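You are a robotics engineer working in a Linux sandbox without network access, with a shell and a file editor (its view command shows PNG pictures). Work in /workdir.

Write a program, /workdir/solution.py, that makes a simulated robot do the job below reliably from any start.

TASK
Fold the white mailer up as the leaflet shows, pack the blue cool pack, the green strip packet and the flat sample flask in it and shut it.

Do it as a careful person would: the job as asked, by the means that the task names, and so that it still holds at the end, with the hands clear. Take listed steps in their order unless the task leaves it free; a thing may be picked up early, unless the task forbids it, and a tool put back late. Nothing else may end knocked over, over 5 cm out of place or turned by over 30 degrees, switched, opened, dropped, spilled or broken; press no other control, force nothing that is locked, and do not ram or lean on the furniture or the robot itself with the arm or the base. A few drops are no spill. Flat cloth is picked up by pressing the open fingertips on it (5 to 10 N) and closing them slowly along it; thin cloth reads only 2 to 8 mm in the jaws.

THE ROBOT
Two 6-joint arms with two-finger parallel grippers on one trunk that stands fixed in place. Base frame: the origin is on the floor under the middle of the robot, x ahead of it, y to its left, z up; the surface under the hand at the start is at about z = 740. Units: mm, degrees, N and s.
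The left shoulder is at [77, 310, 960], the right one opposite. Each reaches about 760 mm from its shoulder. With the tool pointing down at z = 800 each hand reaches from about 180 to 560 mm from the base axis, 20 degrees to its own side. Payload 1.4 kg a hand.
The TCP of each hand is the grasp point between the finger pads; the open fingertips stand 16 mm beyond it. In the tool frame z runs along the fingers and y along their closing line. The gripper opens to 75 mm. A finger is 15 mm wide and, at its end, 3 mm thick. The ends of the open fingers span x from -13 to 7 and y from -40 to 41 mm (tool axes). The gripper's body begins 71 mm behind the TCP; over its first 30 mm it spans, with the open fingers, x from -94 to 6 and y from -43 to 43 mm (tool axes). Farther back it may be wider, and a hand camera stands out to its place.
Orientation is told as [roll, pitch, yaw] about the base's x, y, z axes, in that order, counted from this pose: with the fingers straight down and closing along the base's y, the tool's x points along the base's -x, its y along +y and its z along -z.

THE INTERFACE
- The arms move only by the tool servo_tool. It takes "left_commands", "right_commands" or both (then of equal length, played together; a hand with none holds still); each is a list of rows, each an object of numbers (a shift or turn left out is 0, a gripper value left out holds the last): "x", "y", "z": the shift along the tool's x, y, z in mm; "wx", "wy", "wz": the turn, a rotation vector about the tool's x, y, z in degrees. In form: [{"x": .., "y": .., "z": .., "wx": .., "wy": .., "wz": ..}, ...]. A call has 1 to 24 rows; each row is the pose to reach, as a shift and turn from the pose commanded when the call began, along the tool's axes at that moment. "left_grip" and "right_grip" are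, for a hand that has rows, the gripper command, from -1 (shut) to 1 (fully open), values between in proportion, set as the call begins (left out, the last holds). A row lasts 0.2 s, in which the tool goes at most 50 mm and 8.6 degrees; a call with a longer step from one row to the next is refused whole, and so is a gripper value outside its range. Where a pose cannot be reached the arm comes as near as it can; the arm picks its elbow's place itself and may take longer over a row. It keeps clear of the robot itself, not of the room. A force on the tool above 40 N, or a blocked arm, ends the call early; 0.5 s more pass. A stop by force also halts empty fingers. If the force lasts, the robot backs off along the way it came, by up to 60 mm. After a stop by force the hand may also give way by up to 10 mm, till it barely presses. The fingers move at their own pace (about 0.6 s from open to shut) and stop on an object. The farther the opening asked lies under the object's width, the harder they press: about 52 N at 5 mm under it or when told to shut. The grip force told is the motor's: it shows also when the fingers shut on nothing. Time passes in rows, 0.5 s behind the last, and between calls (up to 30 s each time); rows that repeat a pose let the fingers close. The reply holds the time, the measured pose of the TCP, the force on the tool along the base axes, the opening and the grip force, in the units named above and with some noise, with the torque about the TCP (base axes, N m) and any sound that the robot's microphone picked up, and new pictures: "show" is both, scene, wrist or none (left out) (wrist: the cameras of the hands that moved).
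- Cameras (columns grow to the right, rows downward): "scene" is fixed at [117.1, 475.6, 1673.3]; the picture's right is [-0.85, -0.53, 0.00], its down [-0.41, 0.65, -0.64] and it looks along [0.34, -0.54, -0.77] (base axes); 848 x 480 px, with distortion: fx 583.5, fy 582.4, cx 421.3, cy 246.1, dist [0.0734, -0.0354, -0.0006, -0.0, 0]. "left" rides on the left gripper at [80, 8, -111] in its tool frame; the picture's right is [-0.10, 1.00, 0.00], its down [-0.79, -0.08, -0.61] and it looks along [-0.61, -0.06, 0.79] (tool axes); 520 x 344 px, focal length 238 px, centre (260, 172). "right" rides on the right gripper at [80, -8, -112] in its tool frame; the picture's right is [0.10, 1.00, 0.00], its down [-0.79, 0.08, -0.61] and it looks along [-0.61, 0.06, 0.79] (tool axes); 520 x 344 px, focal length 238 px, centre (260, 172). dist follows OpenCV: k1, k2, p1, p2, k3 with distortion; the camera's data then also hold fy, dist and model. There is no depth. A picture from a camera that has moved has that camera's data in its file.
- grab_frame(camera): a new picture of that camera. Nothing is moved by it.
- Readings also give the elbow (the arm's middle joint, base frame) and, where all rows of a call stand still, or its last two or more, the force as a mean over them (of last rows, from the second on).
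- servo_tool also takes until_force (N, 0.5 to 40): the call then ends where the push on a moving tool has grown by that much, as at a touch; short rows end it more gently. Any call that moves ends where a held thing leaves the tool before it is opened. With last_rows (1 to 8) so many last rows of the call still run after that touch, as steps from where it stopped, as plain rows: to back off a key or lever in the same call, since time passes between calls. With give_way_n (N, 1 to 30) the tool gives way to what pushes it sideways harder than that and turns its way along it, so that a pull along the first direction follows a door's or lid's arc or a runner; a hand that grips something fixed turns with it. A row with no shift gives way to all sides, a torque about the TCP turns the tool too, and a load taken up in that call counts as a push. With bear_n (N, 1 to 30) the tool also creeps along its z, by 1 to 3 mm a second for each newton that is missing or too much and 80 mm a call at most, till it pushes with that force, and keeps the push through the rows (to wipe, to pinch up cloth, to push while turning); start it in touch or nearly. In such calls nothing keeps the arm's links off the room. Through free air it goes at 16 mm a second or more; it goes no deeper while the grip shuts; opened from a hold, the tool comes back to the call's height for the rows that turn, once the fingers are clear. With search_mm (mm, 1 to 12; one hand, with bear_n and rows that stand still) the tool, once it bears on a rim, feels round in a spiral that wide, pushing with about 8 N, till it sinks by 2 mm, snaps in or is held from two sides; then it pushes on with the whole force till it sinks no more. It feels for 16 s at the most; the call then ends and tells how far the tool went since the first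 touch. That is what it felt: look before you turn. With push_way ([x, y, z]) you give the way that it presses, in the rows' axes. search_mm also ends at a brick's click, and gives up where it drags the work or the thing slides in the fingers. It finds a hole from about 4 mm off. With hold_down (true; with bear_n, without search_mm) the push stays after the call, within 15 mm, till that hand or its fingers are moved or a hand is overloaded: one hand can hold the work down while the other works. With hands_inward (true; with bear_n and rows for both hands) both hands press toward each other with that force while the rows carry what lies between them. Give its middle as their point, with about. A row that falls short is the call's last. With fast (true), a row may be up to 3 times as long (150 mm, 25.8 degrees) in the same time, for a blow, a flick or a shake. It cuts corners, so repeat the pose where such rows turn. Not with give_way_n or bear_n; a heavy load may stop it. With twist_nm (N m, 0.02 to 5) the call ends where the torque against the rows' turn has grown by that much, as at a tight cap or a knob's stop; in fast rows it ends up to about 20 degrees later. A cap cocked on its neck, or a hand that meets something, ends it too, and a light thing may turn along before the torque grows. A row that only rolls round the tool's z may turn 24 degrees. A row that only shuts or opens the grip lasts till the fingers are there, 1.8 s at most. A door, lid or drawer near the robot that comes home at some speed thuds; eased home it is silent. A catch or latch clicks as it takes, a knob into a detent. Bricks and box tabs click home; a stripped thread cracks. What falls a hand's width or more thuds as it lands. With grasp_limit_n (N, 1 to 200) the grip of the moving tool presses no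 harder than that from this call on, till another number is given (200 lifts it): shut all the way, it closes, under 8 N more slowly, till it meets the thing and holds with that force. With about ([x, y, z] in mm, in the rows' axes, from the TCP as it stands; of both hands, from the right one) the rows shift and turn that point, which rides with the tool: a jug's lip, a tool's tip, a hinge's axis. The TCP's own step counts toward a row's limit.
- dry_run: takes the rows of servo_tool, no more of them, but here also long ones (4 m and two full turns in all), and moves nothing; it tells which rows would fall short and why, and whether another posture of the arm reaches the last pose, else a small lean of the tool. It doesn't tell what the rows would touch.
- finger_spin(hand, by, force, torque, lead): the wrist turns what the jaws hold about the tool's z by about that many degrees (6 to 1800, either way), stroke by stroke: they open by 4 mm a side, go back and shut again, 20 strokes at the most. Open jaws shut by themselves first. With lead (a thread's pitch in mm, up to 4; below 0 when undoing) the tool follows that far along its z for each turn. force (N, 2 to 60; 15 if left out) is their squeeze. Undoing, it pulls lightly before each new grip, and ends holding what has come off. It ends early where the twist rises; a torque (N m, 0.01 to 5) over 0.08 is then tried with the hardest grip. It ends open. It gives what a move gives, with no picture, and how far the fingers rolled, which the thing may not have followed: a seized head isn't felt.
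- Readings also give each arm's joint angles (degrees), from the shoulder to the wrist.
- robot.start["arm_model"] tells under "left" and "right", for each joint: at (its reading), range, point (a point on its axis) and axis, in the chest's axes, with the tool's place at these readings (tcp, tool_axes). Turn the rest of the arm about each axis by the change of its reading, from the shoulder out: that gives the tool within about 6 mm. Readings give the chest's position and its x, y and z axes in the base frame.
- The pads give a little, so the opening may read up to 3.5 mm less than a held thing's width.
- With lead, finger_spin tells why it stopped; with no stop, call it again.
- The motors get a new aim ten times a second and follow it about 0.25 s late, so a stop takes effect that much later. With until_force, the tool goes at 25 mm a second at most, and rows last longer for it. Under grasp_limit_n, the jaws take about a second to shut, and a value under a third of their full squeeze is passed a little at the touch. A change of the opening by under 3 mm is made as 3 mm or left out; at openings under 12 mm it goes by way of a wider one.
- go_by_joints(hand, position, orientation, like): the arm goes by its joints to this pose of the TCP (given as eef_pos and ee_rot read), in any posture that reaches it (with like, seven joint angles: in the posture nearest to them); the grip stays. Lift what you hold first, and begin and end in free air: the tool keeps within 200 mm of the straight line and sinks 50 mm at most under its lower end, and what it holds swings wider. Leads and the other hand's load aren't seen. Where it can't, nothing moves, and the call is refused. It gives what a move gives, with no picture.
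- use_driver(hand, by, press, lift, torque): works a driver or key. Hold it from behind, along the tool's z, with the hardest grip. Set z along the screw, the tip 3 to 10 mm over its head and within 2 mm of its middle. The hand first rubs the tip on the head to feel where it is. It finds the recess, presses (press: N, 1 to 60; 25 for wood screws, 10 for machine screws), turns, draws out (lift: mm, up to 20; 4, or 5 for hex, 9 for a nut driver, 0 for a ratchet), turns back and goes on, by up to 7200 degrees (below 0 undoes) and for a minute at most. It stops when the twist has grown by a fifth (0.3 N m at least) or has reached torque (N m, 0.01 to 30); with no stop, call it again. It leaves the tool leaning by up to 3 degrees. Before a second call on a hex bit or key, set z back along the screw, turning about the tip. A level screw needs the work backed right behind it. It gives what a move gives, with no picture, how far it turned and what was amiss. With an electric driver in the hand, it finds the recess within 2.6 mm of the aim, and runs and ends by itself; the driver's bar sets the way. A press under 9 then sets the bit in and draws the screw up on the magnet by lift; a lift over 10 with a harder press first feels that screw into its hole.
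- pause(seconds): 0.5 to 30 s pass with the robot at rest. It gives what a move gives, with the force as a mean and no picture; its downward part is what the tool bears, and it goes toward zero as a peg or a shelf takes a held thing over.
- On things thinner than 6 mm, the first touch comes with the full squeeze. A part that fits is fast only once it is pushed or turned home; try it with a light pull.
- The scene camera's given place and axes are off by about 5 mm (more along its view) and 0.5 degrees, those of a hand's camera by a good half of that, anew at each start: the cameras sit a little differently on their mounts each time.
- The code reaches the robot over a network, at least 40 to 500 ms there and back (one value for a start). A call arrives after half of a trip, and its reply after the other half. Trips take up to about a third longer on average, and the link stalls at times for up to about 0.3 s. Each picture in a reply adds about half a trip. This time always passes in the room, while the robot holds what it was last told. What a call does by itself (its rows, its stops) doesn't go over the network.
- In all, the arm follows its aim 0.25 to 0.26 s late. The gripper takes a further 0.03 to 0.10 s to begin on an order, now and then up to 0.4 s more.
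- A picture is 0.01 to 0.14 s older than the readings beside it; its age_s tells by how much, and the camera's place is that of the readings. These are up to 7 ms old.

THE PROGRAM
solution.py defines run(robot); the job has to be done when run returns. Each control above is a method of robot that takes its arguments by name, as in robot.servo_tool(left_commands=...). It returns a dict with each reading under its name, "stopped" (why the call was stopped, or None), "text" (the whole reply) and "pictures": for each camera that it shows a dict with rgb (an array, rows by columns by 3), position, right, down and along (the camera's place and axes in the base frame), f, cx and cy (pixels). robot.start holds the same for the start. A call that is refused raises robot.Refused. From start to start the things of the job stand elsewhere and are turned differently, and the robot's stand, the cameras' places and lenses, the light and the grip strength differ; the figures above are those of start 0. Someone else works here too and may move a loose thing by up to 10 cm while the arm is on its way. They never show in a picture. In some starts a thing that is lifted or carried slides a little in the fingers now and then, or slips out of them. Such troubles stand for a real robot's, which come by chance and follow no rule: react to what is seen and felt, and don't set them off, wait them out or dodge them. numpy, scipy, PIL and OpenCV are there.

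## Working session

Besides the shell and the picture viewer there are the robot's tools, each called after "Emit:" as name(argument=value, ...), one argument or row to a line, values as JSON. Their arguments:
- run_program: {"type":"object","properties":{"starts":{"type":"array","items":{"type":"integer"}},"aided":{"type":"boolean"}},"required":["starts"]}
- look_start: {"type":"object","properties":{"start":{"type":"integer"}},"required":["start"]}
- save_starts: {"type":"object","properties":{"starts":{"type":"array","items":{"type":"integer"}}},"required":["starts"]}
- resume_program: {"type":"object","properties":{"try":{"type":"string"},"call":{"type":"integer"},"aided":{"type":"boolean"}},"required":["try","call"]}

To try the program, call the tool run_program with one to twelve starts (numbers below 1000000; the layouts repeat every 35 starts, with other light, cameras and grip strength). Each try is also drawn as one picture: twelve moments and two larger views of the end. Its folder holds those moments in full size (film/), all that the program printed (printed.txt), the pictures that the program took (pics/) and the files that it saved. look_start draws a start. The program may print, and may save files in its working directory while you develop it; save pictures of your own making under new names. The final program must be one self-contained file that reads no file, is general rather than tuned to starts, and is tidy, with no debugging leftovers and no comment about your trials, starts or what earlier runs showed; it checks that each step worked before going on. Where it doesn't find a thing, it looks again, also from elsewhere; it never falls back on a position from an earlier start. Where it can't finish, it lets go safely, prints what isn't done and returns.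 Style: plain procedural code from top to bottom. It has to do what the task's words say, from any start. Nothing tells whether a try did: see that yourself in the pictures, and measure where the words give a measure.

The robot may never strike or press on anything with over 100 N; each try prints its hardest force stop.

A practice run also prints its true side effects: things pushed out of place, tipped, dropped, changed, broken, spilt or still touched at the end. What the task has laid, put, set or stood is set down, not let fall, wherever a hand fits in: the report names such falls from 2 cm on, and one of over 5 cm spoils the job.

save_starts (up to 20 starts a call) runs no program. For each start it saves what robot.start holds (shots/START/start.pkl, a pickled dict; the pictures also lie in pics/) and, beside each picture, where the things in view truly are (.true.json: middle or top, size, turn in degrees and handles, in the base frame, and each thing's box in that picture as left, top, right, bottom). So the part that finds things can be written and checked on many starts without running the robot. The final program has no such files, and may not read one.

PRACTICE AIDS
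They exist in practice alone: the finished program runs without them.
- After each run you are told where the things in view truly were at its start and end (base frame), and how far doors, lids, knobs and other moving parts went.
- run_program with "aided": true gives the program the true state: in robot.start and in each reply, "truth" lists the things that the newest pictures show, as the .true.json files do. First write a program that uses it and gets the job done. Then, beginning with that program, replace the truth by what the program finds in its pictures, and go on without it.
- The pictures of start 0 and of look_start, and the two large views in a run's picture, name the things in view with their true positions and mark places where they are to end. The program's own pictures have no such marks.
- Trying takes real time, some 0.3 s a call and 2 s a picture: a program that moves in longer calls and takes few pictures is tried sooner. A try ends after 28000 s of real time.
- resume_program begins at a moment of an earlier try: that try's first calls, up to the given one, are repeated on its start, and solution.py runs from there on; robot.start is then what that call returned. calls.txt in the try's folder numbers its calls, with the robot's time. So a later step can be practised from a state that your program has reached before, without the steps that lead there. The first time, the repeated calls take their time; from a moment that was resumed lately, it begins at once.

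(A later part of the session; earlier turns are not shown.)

Emit:
run_program(
  starts=[35,37,38,42,49,50,55,60,61,62,64,68],
  aided=true,
)

```text
start 35: the program ran to its end; ended at 793 s after 489 calls; force stops 0; side effects: none; picture: runs/065_start35/film.png
truly, at the start (base frame, mm): white mailer middle [420.0, -94.0, 741.0], turned -112.0 degrees; blue cool pack middle [429.0, 237.0, 748.0], turned 178.0 degrees; white mailer inside top [424.0, -95.0, 743.0], turned -112.0 degrees; green strip packet middle [625.0, 145.0, 748.0], turned 70.0 degrees; flat sample flask middle [694.0, -312.0, 750.0], turned -169.0 degrees; white mailer left front ear middle [387.0, 48.0, 741.0], turned to -0.0 degrees (shut 90.0, open 0.0); white mailer left inner wall middle [495.0, 91.0, 741.0], turned to 0.0 degrees (shut 90.0, open 0.0); white mailer left wall top middle [482.0, 59.0, 741.0], turned to 0.0 degrees (shut 90.0, open 0.0); white mailer left outer wall middle [469.0, 27.0, 741.0], turned to -0.0 degrees (shut 90.0, open 0.0); white mailer right front ear middle [298.0, -172.0, 741.0], turned to -0.0 degrees (shut 90.0, open 0.0); white mailer right outer wall middle [371.0, -214.0, 741.0], turned to -0.0 degrees (shut 90.0, open 0.0); white mailer right wall top middle [358.0, -247.0, 741.0], turned to 0.0 degrees (shut 90.0, open 0.0); white mailer front wall middle [341.0, -62.0, 741.0], turned to 0.0 degrees (shut 90.0, open 0.0); white mailer right inner wall middle [346.0, -278.0, 741.0], turned to 0.0 degrees (shut 90.0, open 0.0); white mailer right back ear middle [454.0, -235.0, 741.0], turned to 0.0 degrees (shut 90.0, open 0.0); white mailer left back ear middle [542.0, -15.0, 741.0], turned to 0.0 degrees (shut 90.0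, open 0.0)
truly, at the end (base frame, mm): white mailer middle [527.0, -15.0, 741.0], turned -85.0 degrees; blue cool pack middle [517.0, -18.0, 751.0], turned 91.0 degrees; green strip packet middle [516.0, -12.0, 768.0], turned -86.0 degrees; flat sample flask middle [518.0, -23.0, 787.0], turned -86.0 degrees; white mailer tuck flap middle [479.0, -18.0, 874.0], turned to 54.8 degrees (shut 90.0, open 0.0); white mailer right lid wing middle [534.0, -100.0, 825.0], turned to 94.1 degrees (shut 90.0, open 0.0); white mailer left lid wing middle [520.0, 70.0, 825.0], turned to 96.2 degrees (shut 90.0, open 0.0); white mailer right wall top middle [534.0, -110.0, 805.0], turned to 85.2 degrees (shut 90.0, open 0.0); white mailer left wall top middle [519.0, 80.0, 805.0], turned to 86.1 degrees (shut 90.0, open 0.0); white mailer lid middle [543.0, -13.0, 842.0], turned to 44.9 degrees (shut 90.0, open 0.0); white mailer left outer wall middle [519.0, 84.0, 773.0], turned to 89.6 degrees (shut 90.0, open 0.0); white mailer right outer wall middle [534.0, -113.0, 773.0], turned to 89.6 degrees (shut 90.0, open 0.0); white mailer front wall middle [473.0, -19.0, 773.0], turned to 90.6 degrees (shut 90.0, open 0.0); white mailer back wall middle [580.0, -10.0, 773.0], turned to 90.1 degrees (shut 90.0, open 0.0)
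truly, parts that move: white mailer left front ear turns from 90 (shut) to 0 (open) degrees: -0 at the start, -19.6 to 172 on the way, 89.5 at the end; white mailer left inner wall turns from 90 (shut) to 0 (open) degrees: 0 at the start, 0 to 110.9 on the way, 93.2 at the end; white mailer left wall top turns from 90 (shut) to 0 (open) degrees: 0 at the start, -0.1 to 97.5 on the way, 86.1 at the end; white mailer left outer wall turns from 90 (shut) to 0 (open) degrees: -0 at the start, -0 to 91.2 on the way, 89.6 at the end; white mailer right front ear turns from 90 (shut) to 0 (open) degrees: -0 at the start, -19.6 to 172 on the way, 89.5 at the end; white mailer right outer wall turns from 90 (shut) to 0 (open) degrees: -0 at the start, -0 to 90.4 on the way, 89.6 at the end; white mailer right wall top turns from 90 (shut) to 0 (open) degrees: 0 at the start, -0.1 to 98 on the way, 85.2 at the end; white mailer front wall turns from 90 (shut) to 0 (open) degrees: 0 at the start, 0 to 145 on the way, 90.6 at the end
Could not tuck the flap in: the flap did not go in
Could not tuck the flap in: the flap did not go in
Could not tuck the flap in: the flap did not go in

start 37: the program ran to its end; ended at 605 s after 429 calls; force stops 0; side effects: none; picture: runs/065_start37/film.png
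truly, at the start (base frame, mm): white mailer middle [455.0, 37.0, 741.0], turned 80.0 degrees; blue cool pack middle [306.0, 298.0, 748.0], turned -115.0 degrees; white mailer inside top [451.0, 37.0, 743.0], turned 80.0 degrees; green strip packet middle [602.0, 346.0, 748.0], turned -111.0 degrees; flat sample flask middle [416.0, -283.0, 750.0], turned -128.0 degrees; white mailer right lid wing middle [309.0, 176.0, 741.0], turned to 0.0 degrees (shut 90.0, open 0.0); white mailer right back ear middle [394.0, 169.0, 741.0], turned to 0.0 degrees (shut 90.0, open 0.0); white mailer left lid wing middle [269.0, -41.0, 741.0], turned to 0.0 degrees (shut 90.0, open 0.0); white mailer left back ear middle [351.0, -65.0, 741.0], turned to 0.0 degrees (shut 90.0, open 0.0); white mailer right outer wall middle [479.0, 164.0, 741.0], turned to -0.0 degrees (shut 90.0, open 0.0); white mailer right wall top middle [485.0, 199.0, 741.0], turned to 0.0 degrees (shut 90.0, open 0.0); white mailer lid middle [289.0, 67.0, 741.0], turned to -0.0 degrees (shut 90.0, open 0.0); white mailer right inner wall middle [492.0, 232.0, 741.0], turned to 0.0 degrees (shut 90.0, open 0.0); white mailer back wall middle [371.0, 52.0, 741.0], turned to -0.0 degrees (shut 90.0, open 0.0); white mailer tuck flap middle [210.0, 82.0, 741.0], turned to -0.0 degrees (shut 90.0, open 0.0); white mailer left outer wall middle [432.0, -91.0, 741.0], turned to -0.0 degrees (shut 90.0, open 0.0)
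truly, at the end (base frame, mm): white mailer left wall top middle [424.0, 101.0, 805.0], turned to 84.7 degrees (shut 90.0, open 0.0); white mailer right wall top middle [425.0, -90.0, 805.0], turned to 84.8 degrees (shut 90.0, open 0.0); white mailer left lid wing middle [425.0, 91.0, 779.0], turned to 93.9 degrees (shut 90.0, open 0.0); white mailer left outer wall middle [424.0, 104.0, 773.0], turned to 89.6 degrees (shut 90.0, open 0.0); white mailer left inner wall middle [424.0, 97.0, 774.0], turned to 94.6 degrees (shut 90.0, open 0.0); white mailer right lid wing middle [426.0, -80.0, 779.0], turned to 93.7 degrees (shut 90.0, open 0.0); white mailer right outer wall middle [425.0, -93.0, 773.0], turned to 89.6 degrees (shut 90.0, open 0.0); white mailer lid middle [425.0, 5.0, 802.0], turned to 91.5 degrees (shut 90.0, open 0.0); white mailer right inner wall middle [425.0, -86.0, 774.0], turned to 94.5 degrees (shut 90.0, open 0.0); white mailer front wall middle [370.0, 5.0, 773.0], turned to 89.3 degrees (shut 90.0, open 0.0); white mailer tuck flap middle [373.0, 5.0, 772.0], turned to 88.1 degrees (shut 90.0, open 0.0); white mailer back wall middle [478.0, 6.0, 773.0], turned to 91.0 degrees (shut 90.0, open 0.0); leaflet middle [781.0, 48.0, 873.0], turned -84.0 degrees
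truly, parts that move: white mailer right lid wing turns from 90 (shut) to 0 (open) degrees: 0 at the start, 0 to 172 on the way, 93.7 at the end; white mailer right back ear turns from 90 (shut) to 0 (open) degrees: 0 at the start, -1.1 to 172 on the way, 89.5 at the end; white mailer left lid wing turns from 90 (shut) to 0 (open) degrees: 0 at the start, -1.2 to 172 on the way, 93.9 at the end; white mailer left back ear turns from 90 (shut) to 0 (open) degrees: 0 at the start, -14.5 to 171.3 on the way, 89.5 at the end; white mailer right outer wall turns from 90 (shut) to 0 (open) degrees: -0 at the start, -0 to 90.5 on the way, 89.6 at the end; white mailer right wall top turns from 90 (shut) to 0 (open) degrees: 0 at the start, 0 to 98.9 on the way, 84.8 at the end; white mailer lid turns from 90 (shut) to 0 (open) degrees: -0 at the start, -8.8 to 91.5 on the way, 91.5 at the end; white mailer right inner wall turns from 90 (shut) to 0 (open) degrees: 0 at the start, 0 to 109.4 on the way, 94.5 at the end

start 38: the program ran to its end; ended at 266 s after 202 calls; force stops 0; side effects: none; picture: runs/065_start38/film.png
truly, at the start (base frame, mm): white mailer middle [294.0, 7.0, 741.0], turned -129.0 degrees; blue cool pack middle [237.0, 263.0, 748.0], turned 132.0 degrees; white mailer inside top [297.0, 4.0, 743.0], turned -129.0 degrees; green strip packet middle [366.0, 312.0, 748.0], turned 23.0 degrees; flat sample flask middle [329.0, -313.0, 750.0], turned -64.0 degrees; white mailer right outer wall middle [212.0, -94.0, 741.0], turned to -0.0 degrees (shut 90.0, open 0.0); white mailer right back ear middle [284.0, -138.0, 741.0], turned to 0.0 degrees (shut 90.0, open 0.0); white mailer back wall middle [360.0, -47.0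, 741.0], turned to -0.0 degrees (shut 90.0, open 0.0); white mailer right wall top middle [190.0, -121.0, 741.0], turned to 0.0 degrees (shut 90.0, open 0.0); white mailer right front ear middle [153.0, -32.0, 741.0], turned to -0.0 degrees (shut 90.0, open 0.0); white mailer front wall middle [227.0, 61.0, 741.0], turned to 0.0 degrees (shut 90.0, open 0.0); white mailer left front ear middle [303.0, 152.0, 741.0], turned to -0.0 degrees (shut 90.0, open 0.0); white mailer left inner wall middle [419.0, 161.0, 741.0], turned to 0.0 degrees (shut 90.0, open 0.0); white mailer right inner wall middle [168.0, -148.0, 741.0], turned to 0.0 degrees (shut 90.0, open 0.0); white mailer left wall top middle [398.0, 135.0, 741.0], turned to 0.0 degrees (shut 90.0, open 0.0); white mailer right lid wing middle [356.0, -186.0, 741.0], turned to 0.0 degrees (shut 90.0, open 0.0)
truly, at the end (base frame, mm): white mailer middle [306.0, -50.0, 741.0], turned -48.0 degrees; blue cool pack middle [442.0, 415.0, 748.0], turned -178.0 degrees; white mailer inside top [309.0, -48.0, 743.0], turned -48.0 degrees; green strip packet middle [322.0, 411.0, 748.0], turned 2.0 degrees; flat sample flask middle [443.0, -407.0, 750.0], turned 3.0 degrees; white mailer tuck flap middle [329.0, -29.0, 910.0], turned to -1.0 degrees (shut 90.0, open 0.0); white mailer right lid wing middle [430.0, -87.0, 839.0], turned to 0.1 degrees (shut 90.0, open 0.0); white mailer left lid wing middle [282.0, 77.0, 839.0], turned to 0.0 degrees (shut 90.0, open 0.0); white mailer lid middle [356.0, -5.0, 839.0], turned to 64.1 degrees (shut 90.0, open 0.0); white mailer right front ear middle [339.0, -180.0, 771.0], turned to -7.0 degrees (shut 90.0, open 0.0); white mailer right back ear middle [439.0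, -90.0, 765.0], turned to -1.2 degrees (shut 90.0, open 0.0); white mailer front wall middle [262.0, -90.0, 772.0], turned to 80.5 degrees (shut 90.0, open 0.0); white mailer left back ear middle [280.0, 86.0, 766.0], turned to 0.0 degrees (shut 90.0, open 0.0); white mailer right outer wall middle [393.0, -147.0, 742.0], turned to 0.4 degrees (shut 90.0, open 0.0); white mailer right wall top middle [416.0, -173.0, 742.0], turned to 0.9 degrees (shut 90.0, open 0.0); white mailer back wall middle [360.0, -1.0, 767.0], turned to 53.1 degrees (shut 90.0, open 0.0)
truly, parts that move: white mailer right outer wall turns from 90 (shut) to 0 (open) degrees: -0 at the start, -2.1 to 2.8 on the way, 0.4 at the end; white mailer right back ear turns from 90 (shut) to 0 (open) degrees: 0 at the start, -1.7 to 0.2 on the way, -1.2 at the end; white mailer back wall turns from 90 (shut) to 0 (open) degrees: -0 at the start, -0.4 to 114.4 on the way, 53.1 at the end; white mailer right wall top turns from 90 (shut) to 0 (open) degrees: 0 at the start, -0.5 to 0.9 on the way, 0.9 at the end; white mailer right front ear turns from 90 (shut) to 0 (open) degrees: -0 at the start, -22.2 to -0 on the way, -7 at the end; white mailer front wall turns from 90 (shut) to 0 (open) degrees: 0 at the start, 0 to 146 on the way, 80.5 at the end; white mailer left front ear turns from 90 (shut) to 0 (open) degrees: -0 at the start, -22.2 to -0 on the way, -7.5 at the end; white mailer left inner wall turns from 90 (shut) to 0 (open) degrees: 0 at the start, 0 to 0.2 on the way, 0.1 at the end
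Could not crease the back wall: out of reach
While withdrawing the left hand: out of reach
Could not crease the back wall: out of reach
While withdrawing the left hand: out of reach
Could not crease the back wall: the jaws missed the card

start 42: the program ran to its end; ended at 885 s after 458 calls; force stops 0; side effects: none; picture: runs/065_start42/film.png
truly, at the start (base frame, mm): white mailer middle [515.0, -50.0, 741.0], turned 97.0 degrees; blue cool pack middle [448.0, 238.0, 748.0], turned 82.0 degrees; white mailer inside top [511.0, -51.0, 743.0], turned 97.0 degrees; green strip packet middle [761.0, 259.0, 748.0], turned -21.0 degrees; flat sample flask middle [605.0, -370.0, 750.0], turned -60.0 degrees; white mailer tuck flap middle [268.0, -82.0, 741.0], turned to -0.0 degrees (shut 90.0, open 0.0); white mailer lid middle [347.0, -72.0, 741.0], turned to -0.0 degrees (shut 90.0, open 0.0); white mailer left lid wing middle [361.0, -181.0, 741.0], turned to 0.0 degrees (shut 90.0, open 0.0); white mailer back wall middle [430.0, -61.0, 741.0], turned to -0.0 degrees (shut 90.0, open 0.0); white mailer left back ear middle [447.0, -179.0, 741.0], turned to 0.0 degrees (shut 90.0, open 0.0); white mailer right lid wing middle [333.0, 38.0, 741.0], turned to 0.0 degrees (shut 90.0, open 0.0); white mailer right back ear middle [417.0, 57.0, 741.0], turned to 0.0 degrees (shut 90.0, open 0.0); white mailer left outer wall middle [532.0, -179.0, 741.0], turned to -0.0 degrees (shut 90.0, open 0.0); white mailer left wall top middle [536.0, -214.0, 741.0], turned to 0.0 degrees (shut 90.0, open 0.0); white mailer left inner wall middle [541.0, -248.0, 741.0], turned to 0.0 degrees (shut 90.0, open 0.0); white mailer right inner wall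 middle [490.0, 147.0, 741.0], turned to 0.0 degrees (shut 90.0, open 0.0)
truly, at the end (base frame, mm): white mailer left wall top middle [399.0, 102.0, 804.0], turned to 92.1 degrees (shut 90.0, open 0.0); white mailer right wall top middle [397.0, -88.0, 805.0], turned to 85.1 degrees (shut 90.0, open 0.0); white mailer left lid wing middle [400.0, 93.0, 779.0], turned to 92.9 degrees (shut 90.0, open 0.0); white mailer right lid wing middle [398.0, -79.0, 779.0], turned to 92.8 degrees (shut 90.0, open 0.0); white mailer left outer wall middle [399.0, 106.0, 773.0], turned to 89.6 degrees (shut 90.0, open 0.0); white mailer right outer wall middle [397.0, -91.0, 773.0], turned to 89.6 degrees (shut 90.0, open 0.0); white mailer left inner wall middle [399.0, 98.0, 773.0], turned to 87.3 degrees (shut 90.0, open 0.0); white mailer right inner wall middle [397.0, -84.0, 774.0], turned to 94.2 degrees (shut 90.0, open 0.0); white mailer lid middle [398.0, 7.0, 802.0], turned to 91.4 degrees (shut 90.0, open 0.0); white mailer front wall middle [344.0, 8.0, 773.0], turned to 89.3 degrees (shut 90.0, open 0.0); white mailer tuck flap middle [347.0, 8.0, 772.0], turned to 88.2 degrees (shut 90.0, open 0.0); white mailer back wall middle [451.0, 6.0, 773.0], turned to 91.1 degrees (shut 90.0, open 0.0)
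truly, parts that move: white mailer tuck flap turns from 90 (shut) to 0 (open) degrees: -0 at the start, -1.4 to 124.7 on the way, 88.2 at the end; white mailer lid turns from 90 (shut) to 0 (open) degrees: -0 at the start, -8.4 to 91.4 on the way, 91.4 at the end; white mailer left lid wing turns from 90 (shut) to 0 (open) degrees: 0 at the start, -1.5 to 172 on the way, 92.9 at the end; white mailer back wall turns from 90 (shut) to 0 (open) degrees: -0 at the start, -0.2 to 142.8 on the way, 91.1 at the end; white mailer left back ear turns from 90 (shut) to 0 (open) degrees: 0 at the start, -14 to 171 on the way, 89.5 at the end; white mailer right lid wing turns from 90 (shut) to 0 (open) degrees: 0 at the start, 0 to 172 on the way, 92.8 at the end; white mailer right back ear turns from 90 (shut) to 0 (open) degrees: 0 at the start, -1 to 172 on the way, 89.5 at the end; white mailer left outer wall turns from 90 (shut) to 0 (open) degrees: -0 at the start, -0 to 90.6 on the way, 89.6 at the end
Could not pack the flask: stopped in row 11 (right hand): the held thing left the tool; the commanded pose is now the measured one

start 49: the program ran to its end; ended at 251 s after 187 calls; force stops 0; side effects: none; picture: runs/065_start49/film.png
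truly, at the start (base frame, mm): white mailer middle [438.0, 51.0, 741.0], turned -99.0 degrees; blue cool pack middle [451.0, 452.0, 748.0], turned 69.0 degrees; white mailer inside top [442.0, 51.0, 743.0], turned -99.0 degrees; green strip packet middle [591.0, 350.0, 748.0], turned 177.0 degrees; flat sample flask middle [603.0, -181.0, 750.0], turned -144.0 degrees; white mailer right front ear middle [335.0, -52.0, 741.0], turned to -0.0 degrees (shut 90.0, open 0.0); white mailer front wall middle [354.0, 65.0, 741.0], turned to 0.0 degrees (shut 90.0, open 0.0); white mailer right outer wall middle [417.0, -77.0, 741.0], turned to -0.0 degrees (shut 90.0, open 0.0); white mailer right wall top middle [411.0, -111.0, 741.0], turned to 0.0 degrees (shut 90.0, open 0.0); white mailer right inner wall middle [405.0, -145.0, 741.0], turned to 0.0 degrees (shut 90.0, open 0.0); white mailer right back ear middle [501.0, -79.0, 741.0], turned to 0.0 degrees (shut 90.0, open 0.0); white mailer left front ear middle [375.0, 182.0, 741.0], turned to -0.0 degrees (shut 90.0, open 0.0); white mailer back wall middle [522.0, 37.0, 741.0], turned to -0.0 degrees (shut 90.0, open 0.0); white mailer left outer wall middle [459.0, 180.0, 741.0], turned to -0.0 degrees (shut 90.0, open 0.0); white mailer right lid wing middle [587.0, -85.0, 741.0], turned to 0.0 degrees (shut 90.0, open 0.0); white mailer left wall top middle [465.0, 214.0, 741.0], turned to 0.0 degrees (shut 90.0, open 0.0)
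truly, at the end (base frame, mm): white mailer middle [342.0, -50.0, 741.0], turned -23.0 degrees; blue cool pack middle [402.0, 412.0, 748.0], turned 2.0 degrees; white mailer inside top [344.0, -47.0, 743.0], turned -23.0 degrees; green strip packet middle [518.0, 421.0, 748.0], turned -179.0 degrees; flat sample flask middle [415.0, -405.0, 750.0], turned -179.0 degrees; white mailer tuck flap middle [391.0, 63.0, 924.0], turned to 4.5 degrees (shut 90.0, open 0.0); white mailer left lid wing middle [279.0, 81.0, 849.0], turned to 0.0 degrees (shut 90.0, open 0.0); white mailer lid middle [380.0, 38.0, 849.0], turned to 0.3 degrees (shut 90.0, open 0.0); white mailer front wall middle [320.0, -103.0, 773.0], turned to 84.1 degrees (shut 90.0, open 0.0); white mailer right lid wing middle [481.0, -5.0, 849.0], turned to 0.1 degrees (shut 90.0, open 0.0); white mailer right front ear middle [428.0, -152.0, 771.0], turned to -6.2 degrees (shut 90.0, open 0.0); white mailer back wall middle [368.0, 10.0, 771.0], turned to 68.4 degrees (shut 90.0, open 0.0); white mailer left back ear middle [259.0, 56.0, 769.0], turned to -0.9 degrees (shut 90.0, open 0.0); white mailer right back ear middle [477.0, -37.0, 769.0], turned to -0.9 degrees (shut 90.0, open 0.0); white mailer right outer wall middle [462.0, -101.0, 742.0], turned to 0.0 degrees (shut 90.0, open 0.0); white mailer left front ear middle [209.0, -60.0, 771.0], turned to -8.5 degrees (shut 90.0, open 0.0)
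truly, parts that move: white mailer right front ear turns from 90 (shut) to 0 (open) degrees: -0 at the start, -20.8 to -0 on the way, -6.2 at the end; white mailer front wall turns from 90 (shut) to 0 (open) degrees: 0 at the start, 0 to 145.5 on the way, 84.1 at the end; white mailer right outer wall turns from 90 (shut) to 0 (open) degrees: -0 at the start, -0 to 1.1 on the way, 0 at the end; white mailer right wall top turns from 90 (shut) to 0 (open) degrees: 0 at the start, -0.2 to 0 on the way, -0 at the end; white mailer right inner wall turns from 90 (shut) to 0 (open) degrees: 0 at the start, 0 to 0.2 on the way, 0.1 at the end; white mailer right back ear turns from 90 (shut) to 0 (open) degrees: 0 at the start, -0.9 to 0.2 on the way, -0.9 at the end; white mailer left front ear turns from 90 (shut) to 0 (open) degrees: -0 at the start, -20.8 to -0 on the way, -8.5 at the end; white mailer back wall turns from 90 (shut) to 0 (open) degrees: -0 at the start, -0.3 to 141.2 on the way, 68.4 at the end
Could not crease the back wall: out of reach
While withdrawing the left hand: out of reach
Could not crease the back wall: out of reach
While withdrawing the left hand: out of reach
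Could not crease the back wall: the jaws missed the card

start 50: the program ran to its end; ended at 690 s after 449 calls; force stops 0; side effects: none; picture: runs/065_start50/film.png
truly, at the start (base frame, mm): white mailer middle [356.0, 65.0, 741.0], turned -171.0 degrees; blue cool pack middle [279.0, 321.0, 748.0], turned -135.0 degrees; white mailer inside top [356.0, 62.0, 743.0], turned -171.0 degrees; green strip packet middle [458.0, 334.0, 748.0], turned 86.0 degrees; flat sample flask middle [443.0, -327.0, 750.0], turned -47.0 degrees; white mailer front wall middle [342.0, 150.0, 741.0], turned to 0.0 degrees (shut 90.0, open 0.0); white mailer right back ear middle [252.0, -37.0, 741.0], turned to 0.0 degrees (shut 90.0, open 0.0); white mailer left front ear middle [459.0, 167.0, 741.0], turned to -0.0 degrees (shut 90.0, open 0.0); white mailer right front ear middle [225.0, 130.0, 741.0], turned to -0.0 degrees (shut 90.0, open 0.0); white mailer right lid wing middle [274.0, -120.0, 741.0], turned to 0.0 degrees (shut 90.0, open 0.0); white mailer right outer wall middle [227.0, 45.0, 741.0], turned to -0.0 degrees (shut 90.0, open 0.0); white mailer back wall middle [369.0, -19.0, 741.0], turned to -0.0 degrees (shut 90.0, open 0.0); white mailer right wall top middle [193.0, 39.0, 741.0], turned to -0.0 degrees (shut 90.0, open 0.0); white mailer lid middle [383.0, -102.0, 741.0], turned to -0.0 degrees (shut 90.0, open 0.0); white mailer right inner wall middle [159.0, 34.0, 741.0], turned to -0.0 degrees (shut 90.0, open 0.0); white mailer left outer wall middle [484.0, 86.0, 741.0], turned to -0.0 degrees (shut 90.0, open 0.0)
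truly, at the end (base frame, mm): white mailer middle [391.0, 2.0, 741.0], turned -65.0 degrees; blue cool pack middle [395.0, 4.0, 751.0], turned 115.0 degrees; white mailer inside top [394.0, 4.0, 743.0], turned -65.0 degrees; green strip packet middle [390.0, 12.0, 768.0], turned -65.0 degrees; flat sample flask middle [391.0, 15.0, 787.0], turned 115.0 degrees; white mailer left lid wing middle [395.0, 126.0, 857.0], turned to -0.7 degrees (shut 90.0, open 0.0); white mailer tuck flap middle [443.0, 26.0, 937.0], turned to -0.3 degrees (shut 90.0, open 0.0); white mailer left wall top middle [351.0, 89.0, 805.0], turned to 85.1 degrees (shut 90.0, open 0.0); white mailer lid middle [441.0, 25.0, 857.0], turned to -1.4 degrees (shut 90.0, open 0.0); white mailer right lid wing middle [487.0, -75.0, 857.0], turned to 0.3 degrees (shut 90.0, open 0.0); white mailer right wall top middle [431.0, -84.0, 805.0], turned to 85.3 degrees (shut 90.0, open 0.0); white mailer left outer wall middle [349.0, 92.0, 773.0], turned to 89.6 degrees (shut 90.0, open 0.0); white mailer left inner wall middle [352.0, 85.0, 774.0], turned to 94.2 degrees (shut 90.0, open 0.0); white mailer right outer wall middle [432.0, -87.0, 773.0], turned to 89.6 degrees (shut 90.0, open 0.0); white mailer front wall middle [341.0, -21.0, 773.0], turned to 89.2 degrees (shut 90.0, open 0.0); white mailer back wall middle [440.0, 25.0, 773.0], turned to 90.0 degrees (shut 90.0, open 0.0)
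truly, parts that move: white mailer front wall turns from 90 (shut) to 0 (open) degrees: 0 at the start, 0 to 145.5 on the way, 89.2 at the end; white mailer right back ear turns from 90 (shut) to 0 (open) degrees: 0 at the start, -1 to 172 on the way, 89.5 at the end; white mailer left front ear turns from 90 (shut) to 0 (open) degrees: -0 at the start, -20.8 to 172 on the way, 89.5 at the end; white mailer right front ear turns from 90 (shut) to 0 (open) degrees: -0 at the start, -20.8 to 172 on the way, 89.5 at the end; white mailer right lid wing turns from 90 (shut) to 0 (open) degrees: 0 at the start, 0 to 0.3 on the way, 0.3 at the end; white mailer right outer wall turns from 90 (shut) to 0 (open) degrees: -0 at the start, -0 to 90.4 on the way, 89.6 at the end; white mailer back wall turns from 90 (shut) to 0 (open) degrees: -0 at the start, -0.2 to 142.7 on the way, 90 at the end; white mailer right wall top turns from 90 (shut) to 0 (open) degrees: -0 at the start, -0.2 to 98.1 on the way, 85.3 at the end
Could not crease the back wall: out of reach
While withdrawing the left hand: out of reach
Could not crease the back wall: out of reach
While withdrawing the left hand: out of reach
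Could not pack the flask: the flask is not in the box
Could not pack the flask: the flask was not seen
Could not pack the flask: the flask was not seen

start 55: the program ran to its end; ended at 866 s after 503 calls; force stops 0; side effects: none; picture: runs/065_start55/film.png
truly, at the start (base frame, mm): white mailer middle [500.0, -54.0, 741.0], turned 174.0 degrees; blue cool pack middle [402.0, 226.0, 748.0], turned 175.0 degrees; white mailer inside top [500.0, -58.0, 743.0], turned 174.0 degrees; green strip packet middle [549.0, 171.0, 748.0], turned -155.0 degrees; flat sample flask middle [662.0, -361.0, 750.0], turned -101.0 degrees; white mailer right lid wing middle [373.0, -211.0, 741.0], turned to 0.0 degrees (shut 90.0, open 0.0); white mailer right back ear middle [373.0, -125.0, 741.0], turned to 0.0 degrees (shut 90.0, open 0.0); white mailer right inner wall middle [302.0, -33.0, 741.0], turned to -0.0 degrees (shut 90.0, open 0.0); white mailer right wall top middle [336.0, -37.0, 741.0], turned to -0.0 degrees (shut 90.0, open 0.0); white mailer right outer wall middle [371.0, -40.0, 741.0], turned to -0.0 degrees (shut 90.0, open 0.0); white mailer lid middle [483.0, -222.0, 741.0], turned to -0.0 degrees (shut 90.0, open 0.0); white mailer back wall middle [491.0, -139.0, 741.0], turned to -0.0 degrees (shut 90.0, open 0.0); white mailer tuck flap middle [475.0, -302.0, 741.0], turned to -0.0 degrees (shut 90.0, open 0.0); white mailer right front ear middle [391.0, 42.0, 741.0], turned to -0.0 degrees (shut 90.0, open 0.0); white mailer front wall middle [509.0, 31.0, 741.0], turned to 0.0 degrees (shut 90.0, open 0.0); white mailer left lid wing middle [592.0, -234.0, 741.0], turned to 0.0 degrees (shut 90.0, open 0.0)
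truly, at the end (base frame, mm): white mailer middle [513.0, -29.0, 741.0], turned -81.0 degrees; blue cool pack middle [508.0, -28.0, 751.0], turned 101.0 degrees; white mailer inside top [517.0, -28.0, 743.0], turned -81.0 degrees; green strip packet middle [503.0, -24.0, 768.0], turned 101.0 degrees; flat sample flask middle [509.0, -38.0, 787.0], turned -79.0 degrees; white mailer tuck flap middle [469.0, -36.0, 875.0], turned to 57.5 degrees (shut 90.0, open 0.0); white mailer right lid wing middle [528.0, -112.0, 827.0], turned to 96.4 degrees (shut 90.0, open 0.0); white mailer left lid wing middle [502.0, 55.0, 827.0], turned to 95.5 degrees (shut 90.0, open 0.0); white mailer right wall top middle [528.0, -123.0, 805.0], turned to 85.5 degrees (shut 90.0, open 0.0); white mailer lid middle [531.0, -26.0, 843.0], turned to 43.7 degrees (shut 90.0, open 0.0); white mailer left wall top middle [499.0, 65.0, 805.0], turned to 83.6 degrees (shut 90.0, open 0.0); white mailer right outer wall middle [529.0, -126.0, 773.0], turned to 89.6 degrees (shut 90.0, open 0.0); white mailer front wall middle [460.0, -37.0, 773.0], turned to 90.6 degrees (shut 90.0, open 0.0); white mailer left outer wall middle [498.0, 69.0, 773.0], turned to 89.6 degrees (shut 90.0, open 0.0); white mailer left inner wall middle [499.0, 61.0, 774.0], turned to 95.7 degrees (shut 90.0, open 0.0); white mailer back wall middle [567.0, -20.0, 773.0], turned to 89.8 degrees (shut 90.0, open 0.0)
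truly, parts that move: white mailer right lid wing turns from 90 (shut) to 0 (open) degrees: 0 at the start, 0 to 172 on the way, 96.4 at the end; white mailer right back ear turns from 90 (shut) to 0 (open) degrees: 0 at the start, -1.1 to 171.5 on the way, 89.5 at the end; white mailer right inner wall turns from 90 (shut) to 0 (open) degrees: -0 at the start, -0 to 110.3 on the way, 93.8 at the end; white mailer right wall top turns from 90 (shut) to 0 (open) degrees: -0 at the start, -0.1 to 98.3 on the way, 85.5 at the end; white mailer right outer wall turns from 90 (shut) to 0 (open) degrees: -0 at the start, -0 to 90.5 on the way, 89.6 at the end; white mailer lid turns from 90 (shut) to 0 (open) degrees: -0 at the start, -6.6 to 87.2 on the way, 43.7 at the end; white mailer back wall turns from 90 (shut) to 0 (open) degrees: -0 at the start, -0.6 to 142.6 on the way, 89.8 at the end; white mailer tuck flap turns from 90 (shut) to 0 (open) degrees: -0 at the start, -1.1 to 104.4 on the way, 57.5 at the end
Could not tuck the flap in: the flap did not go in
Could not tuck the flap in: the flap did not go in
Could not tuck the flap in: the flap did not go in

start 60: the program ran to its end; ended at 663 s after 463 calls; force stops 0; side effects: none; picture: runs/065_start60/film.png
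truly, at the start (base frame, mm): white mailer middle [423.0, -61.0, 741.0], turned 6.0 degrees; blue cool pack middle [232.0, 287.0, 748.0], turned -71.0 degrees; white mailer inside top [423.0, -57.0, 743.0], turned 6.0 degrees; green strip packet middle [375.0, 379.0, 748.0], turned -163.0 degrees; flat sample flask middle [476.0, -264.0, 750.0], turned 25.0 degrees; white mailer tuck flap middle [398.0, 188.0, 741.0], turned to -0.0 degrees (shut 90.0, open 0.0); white mailer lid middle [406.0, 108.0, 741.0], turned to -0.0 degrees (shut 90.0, open 0.0); white mailer left lid wing middle [296.0, 97.0, 741.0], turned to 0.0 degrees (shut 90.0, open 0.0); white mailer left wall top middle [259.0, -78.0, 741.0], turned to 0.0 degrees (shut 90.0, open 0.0); white mailer left outer wall middle [294.0, -74.0, 741.0], turned to -0.0 degrees (shut 90.0, open 0.0); white mailer left inner wall middle [225.0, -81.0, 741.0], turned to 0.0 degrees (shut 90.0, open 0.0); white mailer left back ear middle [296.0, 11.0, 741.0], turned to 0.0 degrees (shut 90.0, open 0.0); white mailer back wall middle [414.0, 24.0, 741.0], turned to -0.0 degrees (shut 90.0, open 0.0); white mailer right lid wing middle [516.0, 119.0, 741.0], turned to 0.0 degrees (shut 90.0, open 0.0); white mailer left front ear middle [313.0, -157.0, 741.0], turned to -0.0 degrees (shut 90.0, open 0.0); white mailer right back ear middle [533.0, 35.0, 741.0], turned to 0.0 degrees (shut 90.0, open 0.0)
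truly, at the end (base frame, mm): white mailer left wall top middle [418.0, 98.0, 805.0], turned to 89.8 degrees (shut 90.0, open 0.0); white mailer right wall top middle [411.0, -92.0, 805.0], turned to 85.1 degrees (shut 90.0, open 0.0); white mailer left lid wing middle [419.0, 88.0, 779.0], turned to 94.9 degrees (shut 90.0, open 0.0); white mailer left outer wall middle [418.0, 102.0, 773.0], turned to 89.6 degrees (shut 90.0, open 0.0); white mailer left inner wall middle [418.0, 94.0, 774.0], turned to 89.5 degrees (shut 90.0, open 0.0); white mailer right lid wing middle [413.0, -82.0, 779.0], turned to 93.8 degrees (shut 90.0, open 0.0); white mailer right outer wall middle [411.0, -95.0, 773.0], turned to 89.6 degrees (shut 90.0, open 0.0); white mailer right inner wall middle [411.0, -88.0, 774.0], turned to 94.2 degrees (shut 90.0, open 0.0); white mailer lid middle [415.0, 3.0, 802.0], turned to 91.5 degrees (shut 90.0, open 0.0); white mailer front wall middle [360.0, 5.0, 773.0], turned to 89.3 degrees (shut 90.0, open 0.0); white mailer tuck flap middle [363.0, 5.0, 772.0], turned to 88.1 degrees (shut 90.0, open 0.0); white mailer back wall middle [468.0, 1.0, 773.0], turned to 91.1 degrees (shut 90.0, open 0.0); leaflet middle [767.0, -39.0, 873.0], turned -79.0 degrees
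truly, parts that move: white mailer tuck flap turns from 90 (shut) to 0 (open) degrees: -0 at the start, -0.8 to 120 on the way, 88.1 at the end; white mailer lid turns from 90 (shut) to 0 (open) degrees: -0 at the start, -9.8 to 91.5 on the way, 91.5 at the end; white mailer left lid wing turns from 90 (shut) to 0 (open) degrees: 0 at the start, -1.2 to 172 on the way, 94.9 at the end; white mailer left wall top turns from 90 (shut) to 0 (open) degrees: 0 at the start, 0 to 97.3 on the way, 89.8 at the end; white mailer left outer wall turns from 90 (shut) to 0 (open) degrees: -0 at the start, -0 to 91 on the way, 89.6 at the end; white mailer left inner wall turns from 90 (shut) to 0 (open) degrees: 0 at the start, 0 to 109.5 on the way, 89.5 at the end; white mailer left back ear turns from 90 (shut) to 0 (open) degrees: 0 at the start, -12.4 to 169.4 on the way, 89.5 at the end; white mailer back wall turns from 90 (shut) to 0 (open) degrees: -0 at the start, -0.2 to 142 on the way, 91.1 at the end
Could not crease the back wall: out of reach
While withdrawing the left hand: out of reach
Could not pack the flask: stopped in row 6 (right hand): the held thing left the tool; the commanded pose is now the measured one

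start 61: the program ran to its end; ended at 341 s after 219 calls; force stops 0; side effects: none; picture: runs/065_start61/film.png
truly, at the start (base frame, mm): white mailer middle [311.0, -5.0, 741.0], turned 144.0 degrees; blue cool pack middle [285.0, 477.0, 748.0], turned 79.0 degrees; white mailer inside top [309.0, -8.0, 743.0], turned 144.0 degrees; green strip packet middle [481.0, 416.0, 748.0], turned -172.0 degrees; flat sample flask middle [396.0, -304.0, 750.0], turned -10.0 degrees; white mailer back wall middle [261.0, -74.0, 741.0], turned to -0.0 degrees (shut 90.0, open 0.0); white mailer lid middle [212.0, -142.0, 741.0], turned to -0.0 degrees (shut 90.0, open 0.0); white mailer right back ear middle [166.0, -3.0, 741.0], turned to 0.0 degrees (shut 90.0, open 0.0); white mailer right front ear middle [265.0, 133.0, 741.0], turned to -0.0 degrees (shut 90.0, open 0.0); white mailer left back ear middle [358.0, -143.0, 741.0], turned to 0.0 degrees (shut 90.0, open 0.0); white mailer right outer wall middle [206.0, 71.0, 741.0], turned to -0.0 degrees (shut 90.0, open 0.0); white mailer right lid wing middle [122.0, -77.0, 741.0], turned to 0.0 degrees (shut 90.0, open 0.0); white mailer front wall middle [362.0, 64.0, 741.0], turned to 0.0 degrees (shut 90.0, open 0.0); white mailer left outer wall middle [416.0, -82.0, 741.0], turned to -0.0 degrees (shut 90.0, open 0.0); white mailer left lid wing middle [301.0, -207.0, 741.0], turned to 0.0 degrees (shut 90.0, open 0.0); white mailer right wall top middle [178.0, 92.0, 741.0], turned to -0.0 degrees (shut 90.0, open 0.0)
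truly, at the end (base frame, mm): white mailer middle [378.0, 30.0, 741.0], turned -48.0 degrees; blue cool pack middle [354.0, 409.0, 748.0], turned -1.0 degrees; white mailer inside top [381.0, 33.0, 743.0], turned -48.0 degrees; flat sample flask middle [434.0, -413.0, 750.0], turned -2.0 degrees; white mailer tuck flap middle [434.0, 79.0, 936.0], turned to -0.9 degrees (shut 90.0, open 0.0); white mailer left lid wing middle [355.0, 157.0, 856.0], turned to 0.1 degrees (shut 90.0, open 0.0); white mailer lid middle [428.0, 75.0, 856.0], turned to 2.8 degrees (shut 90.0, open 0.0); white mailer right lid wing middle [502.0, -8.0, 856.0], turned to 0.1 degrees (shut 90.0, open 0.0); white mailer left back ear middle [343.0, 158.0, 771.0], turned to -0.8 degrees (shut 90.0, open 0.0); white mailer right front ear middle [413.0, -98.0, 771.0], turned to -6.6 degrees (shut 90.0, open 0.0); white mailer back wall middle [422.0, 69.0, 773.0], turned to 82.3 degrees (shut 90.0, open 0.0); white mailer front wall middle [336.0, -7.0, 773.0], turned to 85.0 degrees (shut 90.0, open 0.0); white mailer left outer wall middle [292.0, 127.0, 742.0], turned to 0.3 degrees (shut 90.0, open 0.0); white mailer right outer wall middle [465.0, -67.0, 742.0], turned to 0.0 degrees (shut 90.0, open 0.0); white mailer left front ear middle [255.0, 80.0, 771.0], turned to -6.7 degrees (shut 90.0, open 0.0); white mailer right wall top middle [488.0, -93.0, 742.0], turned to -0.1 degrees (shut 90.0, open 0.0)
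truly, parts that move: white mailer back wall turns from 90 (shut) to 0 (open) degrees: -0 at the start, -0.3 to 142 on the way, 82.3 at the end; white mailer lid turns from 90 (shut) to 0 (open) degrees: -0 at the start, -11.1 to 16.6 on the way, 2.8 at the end; white mailer right back ear turns from 90 (shut) to 0 (open) degrees: 0 at the start, -0.8 to 0.2 on the way, -0.8 at the end; white mailer right front ear turns from 90 (shut) to 0 (open) degrees: -0 at the start, -21.7 to 0.1 on the way, -6.6 at the end; white mailer left back ear turns from 90 (shut) to 0 (open) degrees: 0 at the start, -11.7 to 0.1 on the way, -0.8 at the end; white mailer right outer wall turns from 90 (shut) to 0 (open) degrees: -0 at the start, -0 to 1 on the way, 0 at the end; white mailer right lid wing turns from 90 (shut) to 0 (open) degrees: 0 at the start, 0 to 0.1 on the way, 0.1 at the end; white mailer front wall turns from 90 (shut) to 0 (open) degrees: 0 at the start, 0 to 145.8 on the way, 85 at the end
Could not crease the back wall: out of reach
While withdrawing the left hand: out of reach
Could not crease the back wall: out of reach
While withdrawing the left hand: out of reach
Could not crease the back wall: out of reach
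While withdrawing the left hand: out of reach

start 62: the program ran to its end; ended at 650 s after 438 calls; force stops 0; side effects: none; picture: runs/065_start62/film.png
truly, at the start (base frame, mm): white mailer middle [361.0, 37.0, 741.0], turned -91.0 degrees; blue cool pack middle [421.0, 439.0, 748.0], turned 39.0 degrees; white mailer inside top [365.0, 37.0, 743.0], turned -91.0 degrees; green strip packet middle [592.0, 240.0, 748.0], turned -155.0 degrees; flat sample flask middle [461.0, -242.0, 750.0], turned 96.0 degrees; white mailer right front ear middle [275.0, -80.0, 741.0], turned to -0.0 degrees (shut 90.0, open 0.0); white mailer front wall middle [276.0, 38.0, 741.0], turned to 0.0 degrees (shut 90.0, open 0.0); white mailer right outer wall middle [359.0, -93.0, 741.0], turned to -0.0 degrees (shut 90.0, open 0.0); white mailer right wall top middle [359.0, -128.0, 741.0], turned to 0.0 degrees (shut 90.0, open 0.0); white mailer right inner wall middle [358.0, -162.0, 741.0], turned to 0.0 degrees (shut 90.0, open 0.0); white mailer left inner wall middle [364.0, 236.0, 741.0], turned to 0.0 degrees (shut 90.0, open 0.0); white mailer left wall top middle [363.0, 202.0, 741.0], turned to 0.0 degrees (shut 90.0, open 0.0); white mailer left outer wall middle [363.0, 167.0, 741.0], turned to -0.0 degrees (shut 90.0, open 0.0); white mailer left front ear middle [278.0, 157.0, 741.0], turned to -0.0 degrees (shut 90.0, open 0.0); white mailer right back ear middle [443.0, -83.0, 741.0], turned to 0.0 degrees (shut 90.0, open 0.0); white mailer back wall middle [447.0, 36.0, 741.0], turned to -0.0 degrees (shut 90.0, open 0.0)
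truly, at the end (base frame, mm): white mailer left wall top middle [413.0, 91.0, 805.0], turned to 84.2 degrees (shut 90.0, open 0.0); white mailer right wall top middle [407.0, -99.0, 805.0], turned to 84.7 degrees (shut 90.0, open 0.0); white mailer left lid wing middle [414.0, 81.0, 779.0], turned to 95.0 degrees (shut 90.0, open 0.0); white mailer left outer wall middle [413.0, 94.0, 773.0], turned to 89.6 degrees (shut 90.0, open 0.0); white mailer left inner wall middle [413.0, 87.0, 774.0], turned to 95.1 degrees (shut 90.0, open 0.0); white mailer right lid wing middle [409.0, -89.0, 779.0], turned to 95.3 degrees (shut 90.0, open 0.0); white mailer right outer wall middle [407.0, -103.0, 773.0], turned to 89.6 degrees (shut 90.0, open 0.0); white mailer right inner wall middle [407.0, -95.0, 774.0], turned to 94.6 degrees (shut 90.0, open 0.0); white mailer lid middle [411.0, -4.0, 802.0], turned to 91.5 degrees (shut 90.0, open 0.0); white mailer front wall middle [356.0, -2.0, 773.0], turned to 89.3 degrees (shut 90.0, open 0.0); white mailer tuck flap middle [359.0, -3.0, 772.0], turned to 88.1 degrees (shut 90.0, open 0.0); white mailer back wall middle [464.0, -6.0, 773.0], turned to 91.0 degrees (shut 90.0, open 0.0); leaflet middle [800.0, 50.0, 873.0], turned -103.0 degrees
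truly, parts that move: white mailer right front ear turns from 90 (shut) to 0 (open) degrees: -0 at the start, -20.4 to 172 on the way, 89.5 at the end; white mailer front wall turns from 90 (shut) to 0 (open) degrees: 0 at the start, 0 to 145.4 on the way, 89.3 at the end; white mailer right outer wall turns from 90 (shut) to 0 (open) degrees: -0 at the start, -0 to 90.5 on the way, 89.6 at the end; white mailer right wall top turns from 90 (shut) to 0 (open) degrees: 0 at the start, -0.1 to 98.3 on the way, 84.7 at the end; white mailer right inner wall turns from 90 (shut) to 0 (open) degrees: 0 at the start, 0 to 110.2 on the way, 94.6 at the end; white mailer left inner wall turns from 90 (shut) to 0 (open) degrees: 0 at the start, 0 to 109.4 on the way, 95.1 at the end; white mailer left wall top turns from 90 (shut) to 0 (open) degrees: 0 at the start, -0.1 to 97.2 on the way, 84.2 at the end; white mailer left outer wall turns from 90 (shut) to 0 (open) degrees: -0 at the start, -0 to 91.1 on the way, 89.6 at the end
Could not crease the back wall: out of reach
While withdrawing the left hand: out of reach

start 64: the program ran to its end; ended at 739 s after 449 calls; force stops 1, the hardest at 40 N; side effects: none; picture: runs/065_start64/film.png
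truly, at the start (base frame, mm): white mailer middle [412.0, 99.0, 741.0], turned -87.0 degrees; blue cool pack middle [550.0, 395.0, 748.0], turned -17.0 degrees; white mailer inside top [416.0, 99.0, 743.0], turned -87.0 degrees; green strip packet middle [656.0, 317.0, 748.0], turned -178.0 degrees; flat sample flask middle [646.0, -191.0, 750.0], turned 110.0 degrees; white mailer left front ear middle [322.0, 213.0, 741.0], turned to -0.0 degrees (shut 90.0, open 0.0); white mailer right front ear middle [334.0, -24.0, 741.0], turned to -0.0 degrees (shut 90.0, open 0.0); white mailer left wall top middle [403.0, 264.0, 741.0], turned to 0.0 degrees (shut 90.0, open 0.0); white mailer left outer wall middle [405.0, 229.0, 741.0], turned to -0.0 degrees (shut 90.0, open 0.0); white mailer left inner wall middle [401.0, 298.0, 741.0], turned to 0.0 degrees (shut 90.0, open 0.0); white mailer right wall top middle [421.0, -66.0, 741.0], turned to 0.0 degrees (shut 90.0, open 0.0); white mailer right outer wall middle [419.0, -31.0, 741.0], turned to -0.0 degrees (shut 90.0, open 0.0); white mailer right inner wall middle [423.0, -100.0, 741.0], turned to 0.0 degrees (shut 90.0, open 0.0); white mailer front wall middle [327.0, 94.0, 741.0], turned to -0.0 degrees (shut 90.0, open 0.0); white mailer left back ear middle [490.0, 222.0, 741.0], turned to 0.0 degrees (shut 90.0, open 0.0); white mailer right back ear middle [502.0, -15.0, 741.0], turned to 0.0 degrees (shut 90.0, open 0.0)
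truly, at the end (base frame, mm): white mailer left wall top middle [427.0, 106.0, 805.0], turned to 89.6 degrees (shut 90.0, open 0.0); white mailer right wall top middle [430.0, -85.0, 805.0], turned to 84.7 degrees (shut 90.0, open 0.0); white mailer left lid wing middle [428.0, 96.0, 779.0], turned to 94.3 degrees (shut 90.0, open 0.0); white mailer left outer wall middle [427.0, 109.0, 773.0], turned to 89.6 degrees (shut 90.0, open 0.0); white mailer left inner wall middle [427.0, 102.0, 774.0], turned to 89.7 degrees (shut 90.0, open 0.0); white mailer right lid wing middle [431.0, -75.0, 779.0], turned to 94.8 degrees (shut 90.0, open 0.0); white mailer right outer wall middle [430.0, -88.0, 773.0], turned to 89.6 degrees (shut 90.0, open 0.0); white mailer right inner wall middle [430.0, -81.0, 774.0], turned to 94.6 degrees (shut 90.0, open 0.0); white mailer lid middle [429.0, 10.0, 802.0], turned to 91.5 degrees (shut 90.0, open 0.0); white mailer front wall middle [374.0, 10.0, 773.0], turned to 89.3 degrees (shut 90.0, open 0.0); white mailer tuck flap middle [377.0, 10.0, 772.0], turned to 88.1 degrees (shut 90.0, open 0.0); white mailer back wall middle [482.0, 11.0, 773.0], turned to 91.0 degrees (shut 90.0, open 0.0)
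truly, parts that move: white mailer left front ear turns from 90 (shut) to 0 (open) degrees: -0 at the start, -20.5 to 172 on the way, 89.5 at the end; white mailer right front ear turns from 90 (shut) to 0 (open) degrees: -0 at the start, -20.5 to 172 on the way, 89.5 at the end; white mailer left wall top turns from 90 (shut) to 0 (open) degrees: 0 at the start, -0.1 to 97.8 on the way, 89.6 at the end; white mailer left outer wall turns from 90 (shut) to 0 (open) degrees: -0 at the start, -0 to 90.7 on the way, 89.6 at the end; white mailer left inner wall turns from 90 (shut) to 0 (open) degrees: 0 at the start, 0 to 102.8 on the way, 89.7 at the end; white mailer right wall top turns from 90 (shut) to 0 (open) degrees: 0 at the start, -0.2 to 98.3 on the way, 84.7 at the end; white mailer right outer wall turns from 90 (shut) to 0 (open) degrees: -0 at the start, -0 to 90.5 on the way, 89.6 at the end; white mailer right inner wall turns from 90 (shut) to 0 (open) degrees: 0 at the start, 0 to 109.1 on the way, 94.6 at the end
Could not slide the blank into place: stopped in row 6 (right hand): the force on the tool passed its limit at 40 N (the readings are from after the stop); the commanded pose is now the measured one

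start 68: the program ran to its end; ended at 286 s after 206 calls; force stops 0; side effects: none; picture: runs/065_start68/film.png
truly, at the start (base frame, mm): white mailer middle [326.0, 113.0, 741.0], turned -108.0 degrees; blue cool pack middle [261.0, 358.0, 748.0], turned 136.0 degrees; white mailer inside top [330.0, 111.0, 743.0], turned -108.0 degrees; green strip packet middle [494.0, 306.0, 748.0], turned 57.0 degrees; flat sample flask middle [412.0, -165.0, 750.0], turned 56.0 degrees; white mailer right outer wall middle [285.0, -11.0, 741.0], turned to -0.0 degrees (shut 90.0, open 0.0); white mailer right wall top middle [274.0, -44.0, 741.0], turned to 0.0 degrees (shut 90.0, open 0.0); white mailer right inner wall middle [263.0, -76.0, 741.0], turned to 0.0 degrees (shut 90.0, open 0.0); white mailer right front ear middle [209.0, 26.0, 741.0], turned to -0.0 degrees (shut 90.0, open 0.0); white mailer right back ear middle [368.0, -26.0, 741.0], turned to 0.0 degrees (shut 90.0, open 0.0); white mailer front wall middle [245.0, 139.0, 741.0], turned to 0.0 degrees (shut 90.0, open 0.0); white mailer back wall middle [407.0, 86.0, 741.0], turned to -0.0 degrees (shut 90.0, open 0.0); white mailer right lid wing middle [452.0, -45.0, 741.0], turned to 0.0 degrees (shut 90.0, open 0.0); white mailer left front ear middle [283.0, 252.0, 741.0], turned to -0.0 degrees (shut 90.0, open 0.0); white mailer left outer wall middle [366.0, 236.0, 741.0], turned to -0.0 degrees (shut 90.0, open 0.0); white mailer left wall top middle [377.0, 269.0, 741.0], turned to 0.0 degrees (shut 90.0, open 0.0)
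truly, at the end (base frame, mm): white mailer middle [366.0, 16.0, 742.0], turned -47.0 degrees; blue cool pack middle [409.0, 445.0, 748.0], turned 179.0 degrees; white mailer inside top [369.0, 18.0, 743.0], turned -47.0 degrees; green strip packet middle [524.0, 407.0, 748.0], turned 0.0 degrees; flat sample flask middle [426.0, -410.0, 750.0], turned -2.0 degrees; white mailer tuck flap middle [422.0, 67.0, 936.0], turned to -0.6 degrees (shut 90.0, open 0.0); white mailer left lid wing middle [341.0, 143.0, 856.0], turned to 0.0 degrees (shut 90.0, open 0.0); white mailer lid middle [416.0, 61.0, 856.0], turned to 2.8 degrees (shut 90.0, open 0.0); white mailer right lid wing middle [490.0, -20.0, 856.0], turned to 0.1 degrees (shut 90.0, open 0.0); white mailer left back ear middle [329.0, 143.0, 771.0], turned to -0.8 degrees (shut 90.0, open 0.0); white mailer right front ear middle [401.0, -113.0, 771.0], turned to -8.0 degrees (shut 90.0, open 0.0); white mailer back wall middle [409.0, 55.0, 773.0], turned to 81.9 degrees (shut 90.0, open 0.0); white mailer front wall middle [323.0, -24.0, 773.0], turned to 82.9 degrees (shut 90.0, open 0.0); white mailer left outer wall middle [278.0, 111.0, 742.0], turned to 0.1 degrees (shut 90.0, open 0.0); white mailer left front ear middle [241.0, 61.0, 771.0], turned to -8.0 degrees (shut 90.0, open 0.0); white mailer right outer wall middle [454.0, -80.0, 742.0], turned to -0.0 degrees (shut 90.0, open 0.0)
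truly, parts that move: white mailer right outer wall turns from 90 (shut) to 0 (open) degrees: -0 at the start, -0 to 1.2 on the way, -0 at the end; white mailer right wall top turns from 90 (shut) to 0 (open) degrees: 0 at the start, -0.1 to 0.1 on the way, 0 at the end; white mailer right inner wall turns from 90 (shut) to 0 (open) degrees: 0 at the start, 0 to 0.2 on the way, 0 at the end; white mailer right front ear turns from 90 (shut) to 0 (open) degrees: -0 at the start, -24.2 to -0 on the way, -8 at the end; white mailer right back ear turns from 90 (shut) to 0 (open) degrees: 0 at the start, -0.7 to 0.5 on the way, -0.7 at the end; white mailer front wall turns from 90 (shut) to 0 (open) degrees: 0 at the start, 0 to 146.7 on the way, 82.9 at the end; white mailer back wall turns from 90 (shut) to 0 (open) degrees: -0 at the start, -0.2 to 141.6 on the way, 81.9 at the end; white mailer right lid wing turns from 90 (shut) to 0 (open) degrees: 0 at the start, 0 to 0.1 on the way, 0.1 at the end
Could not crease the back wall: out of reach
While withdrawing the left hand: out of reach
Could not crease the back wall: out of reach
While withdrawing the left hand: out of reach
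Could not crease the back wall: out of reach
While withdrawing the left hand: out of reach
While withdrawing the left hand: out of reach
```

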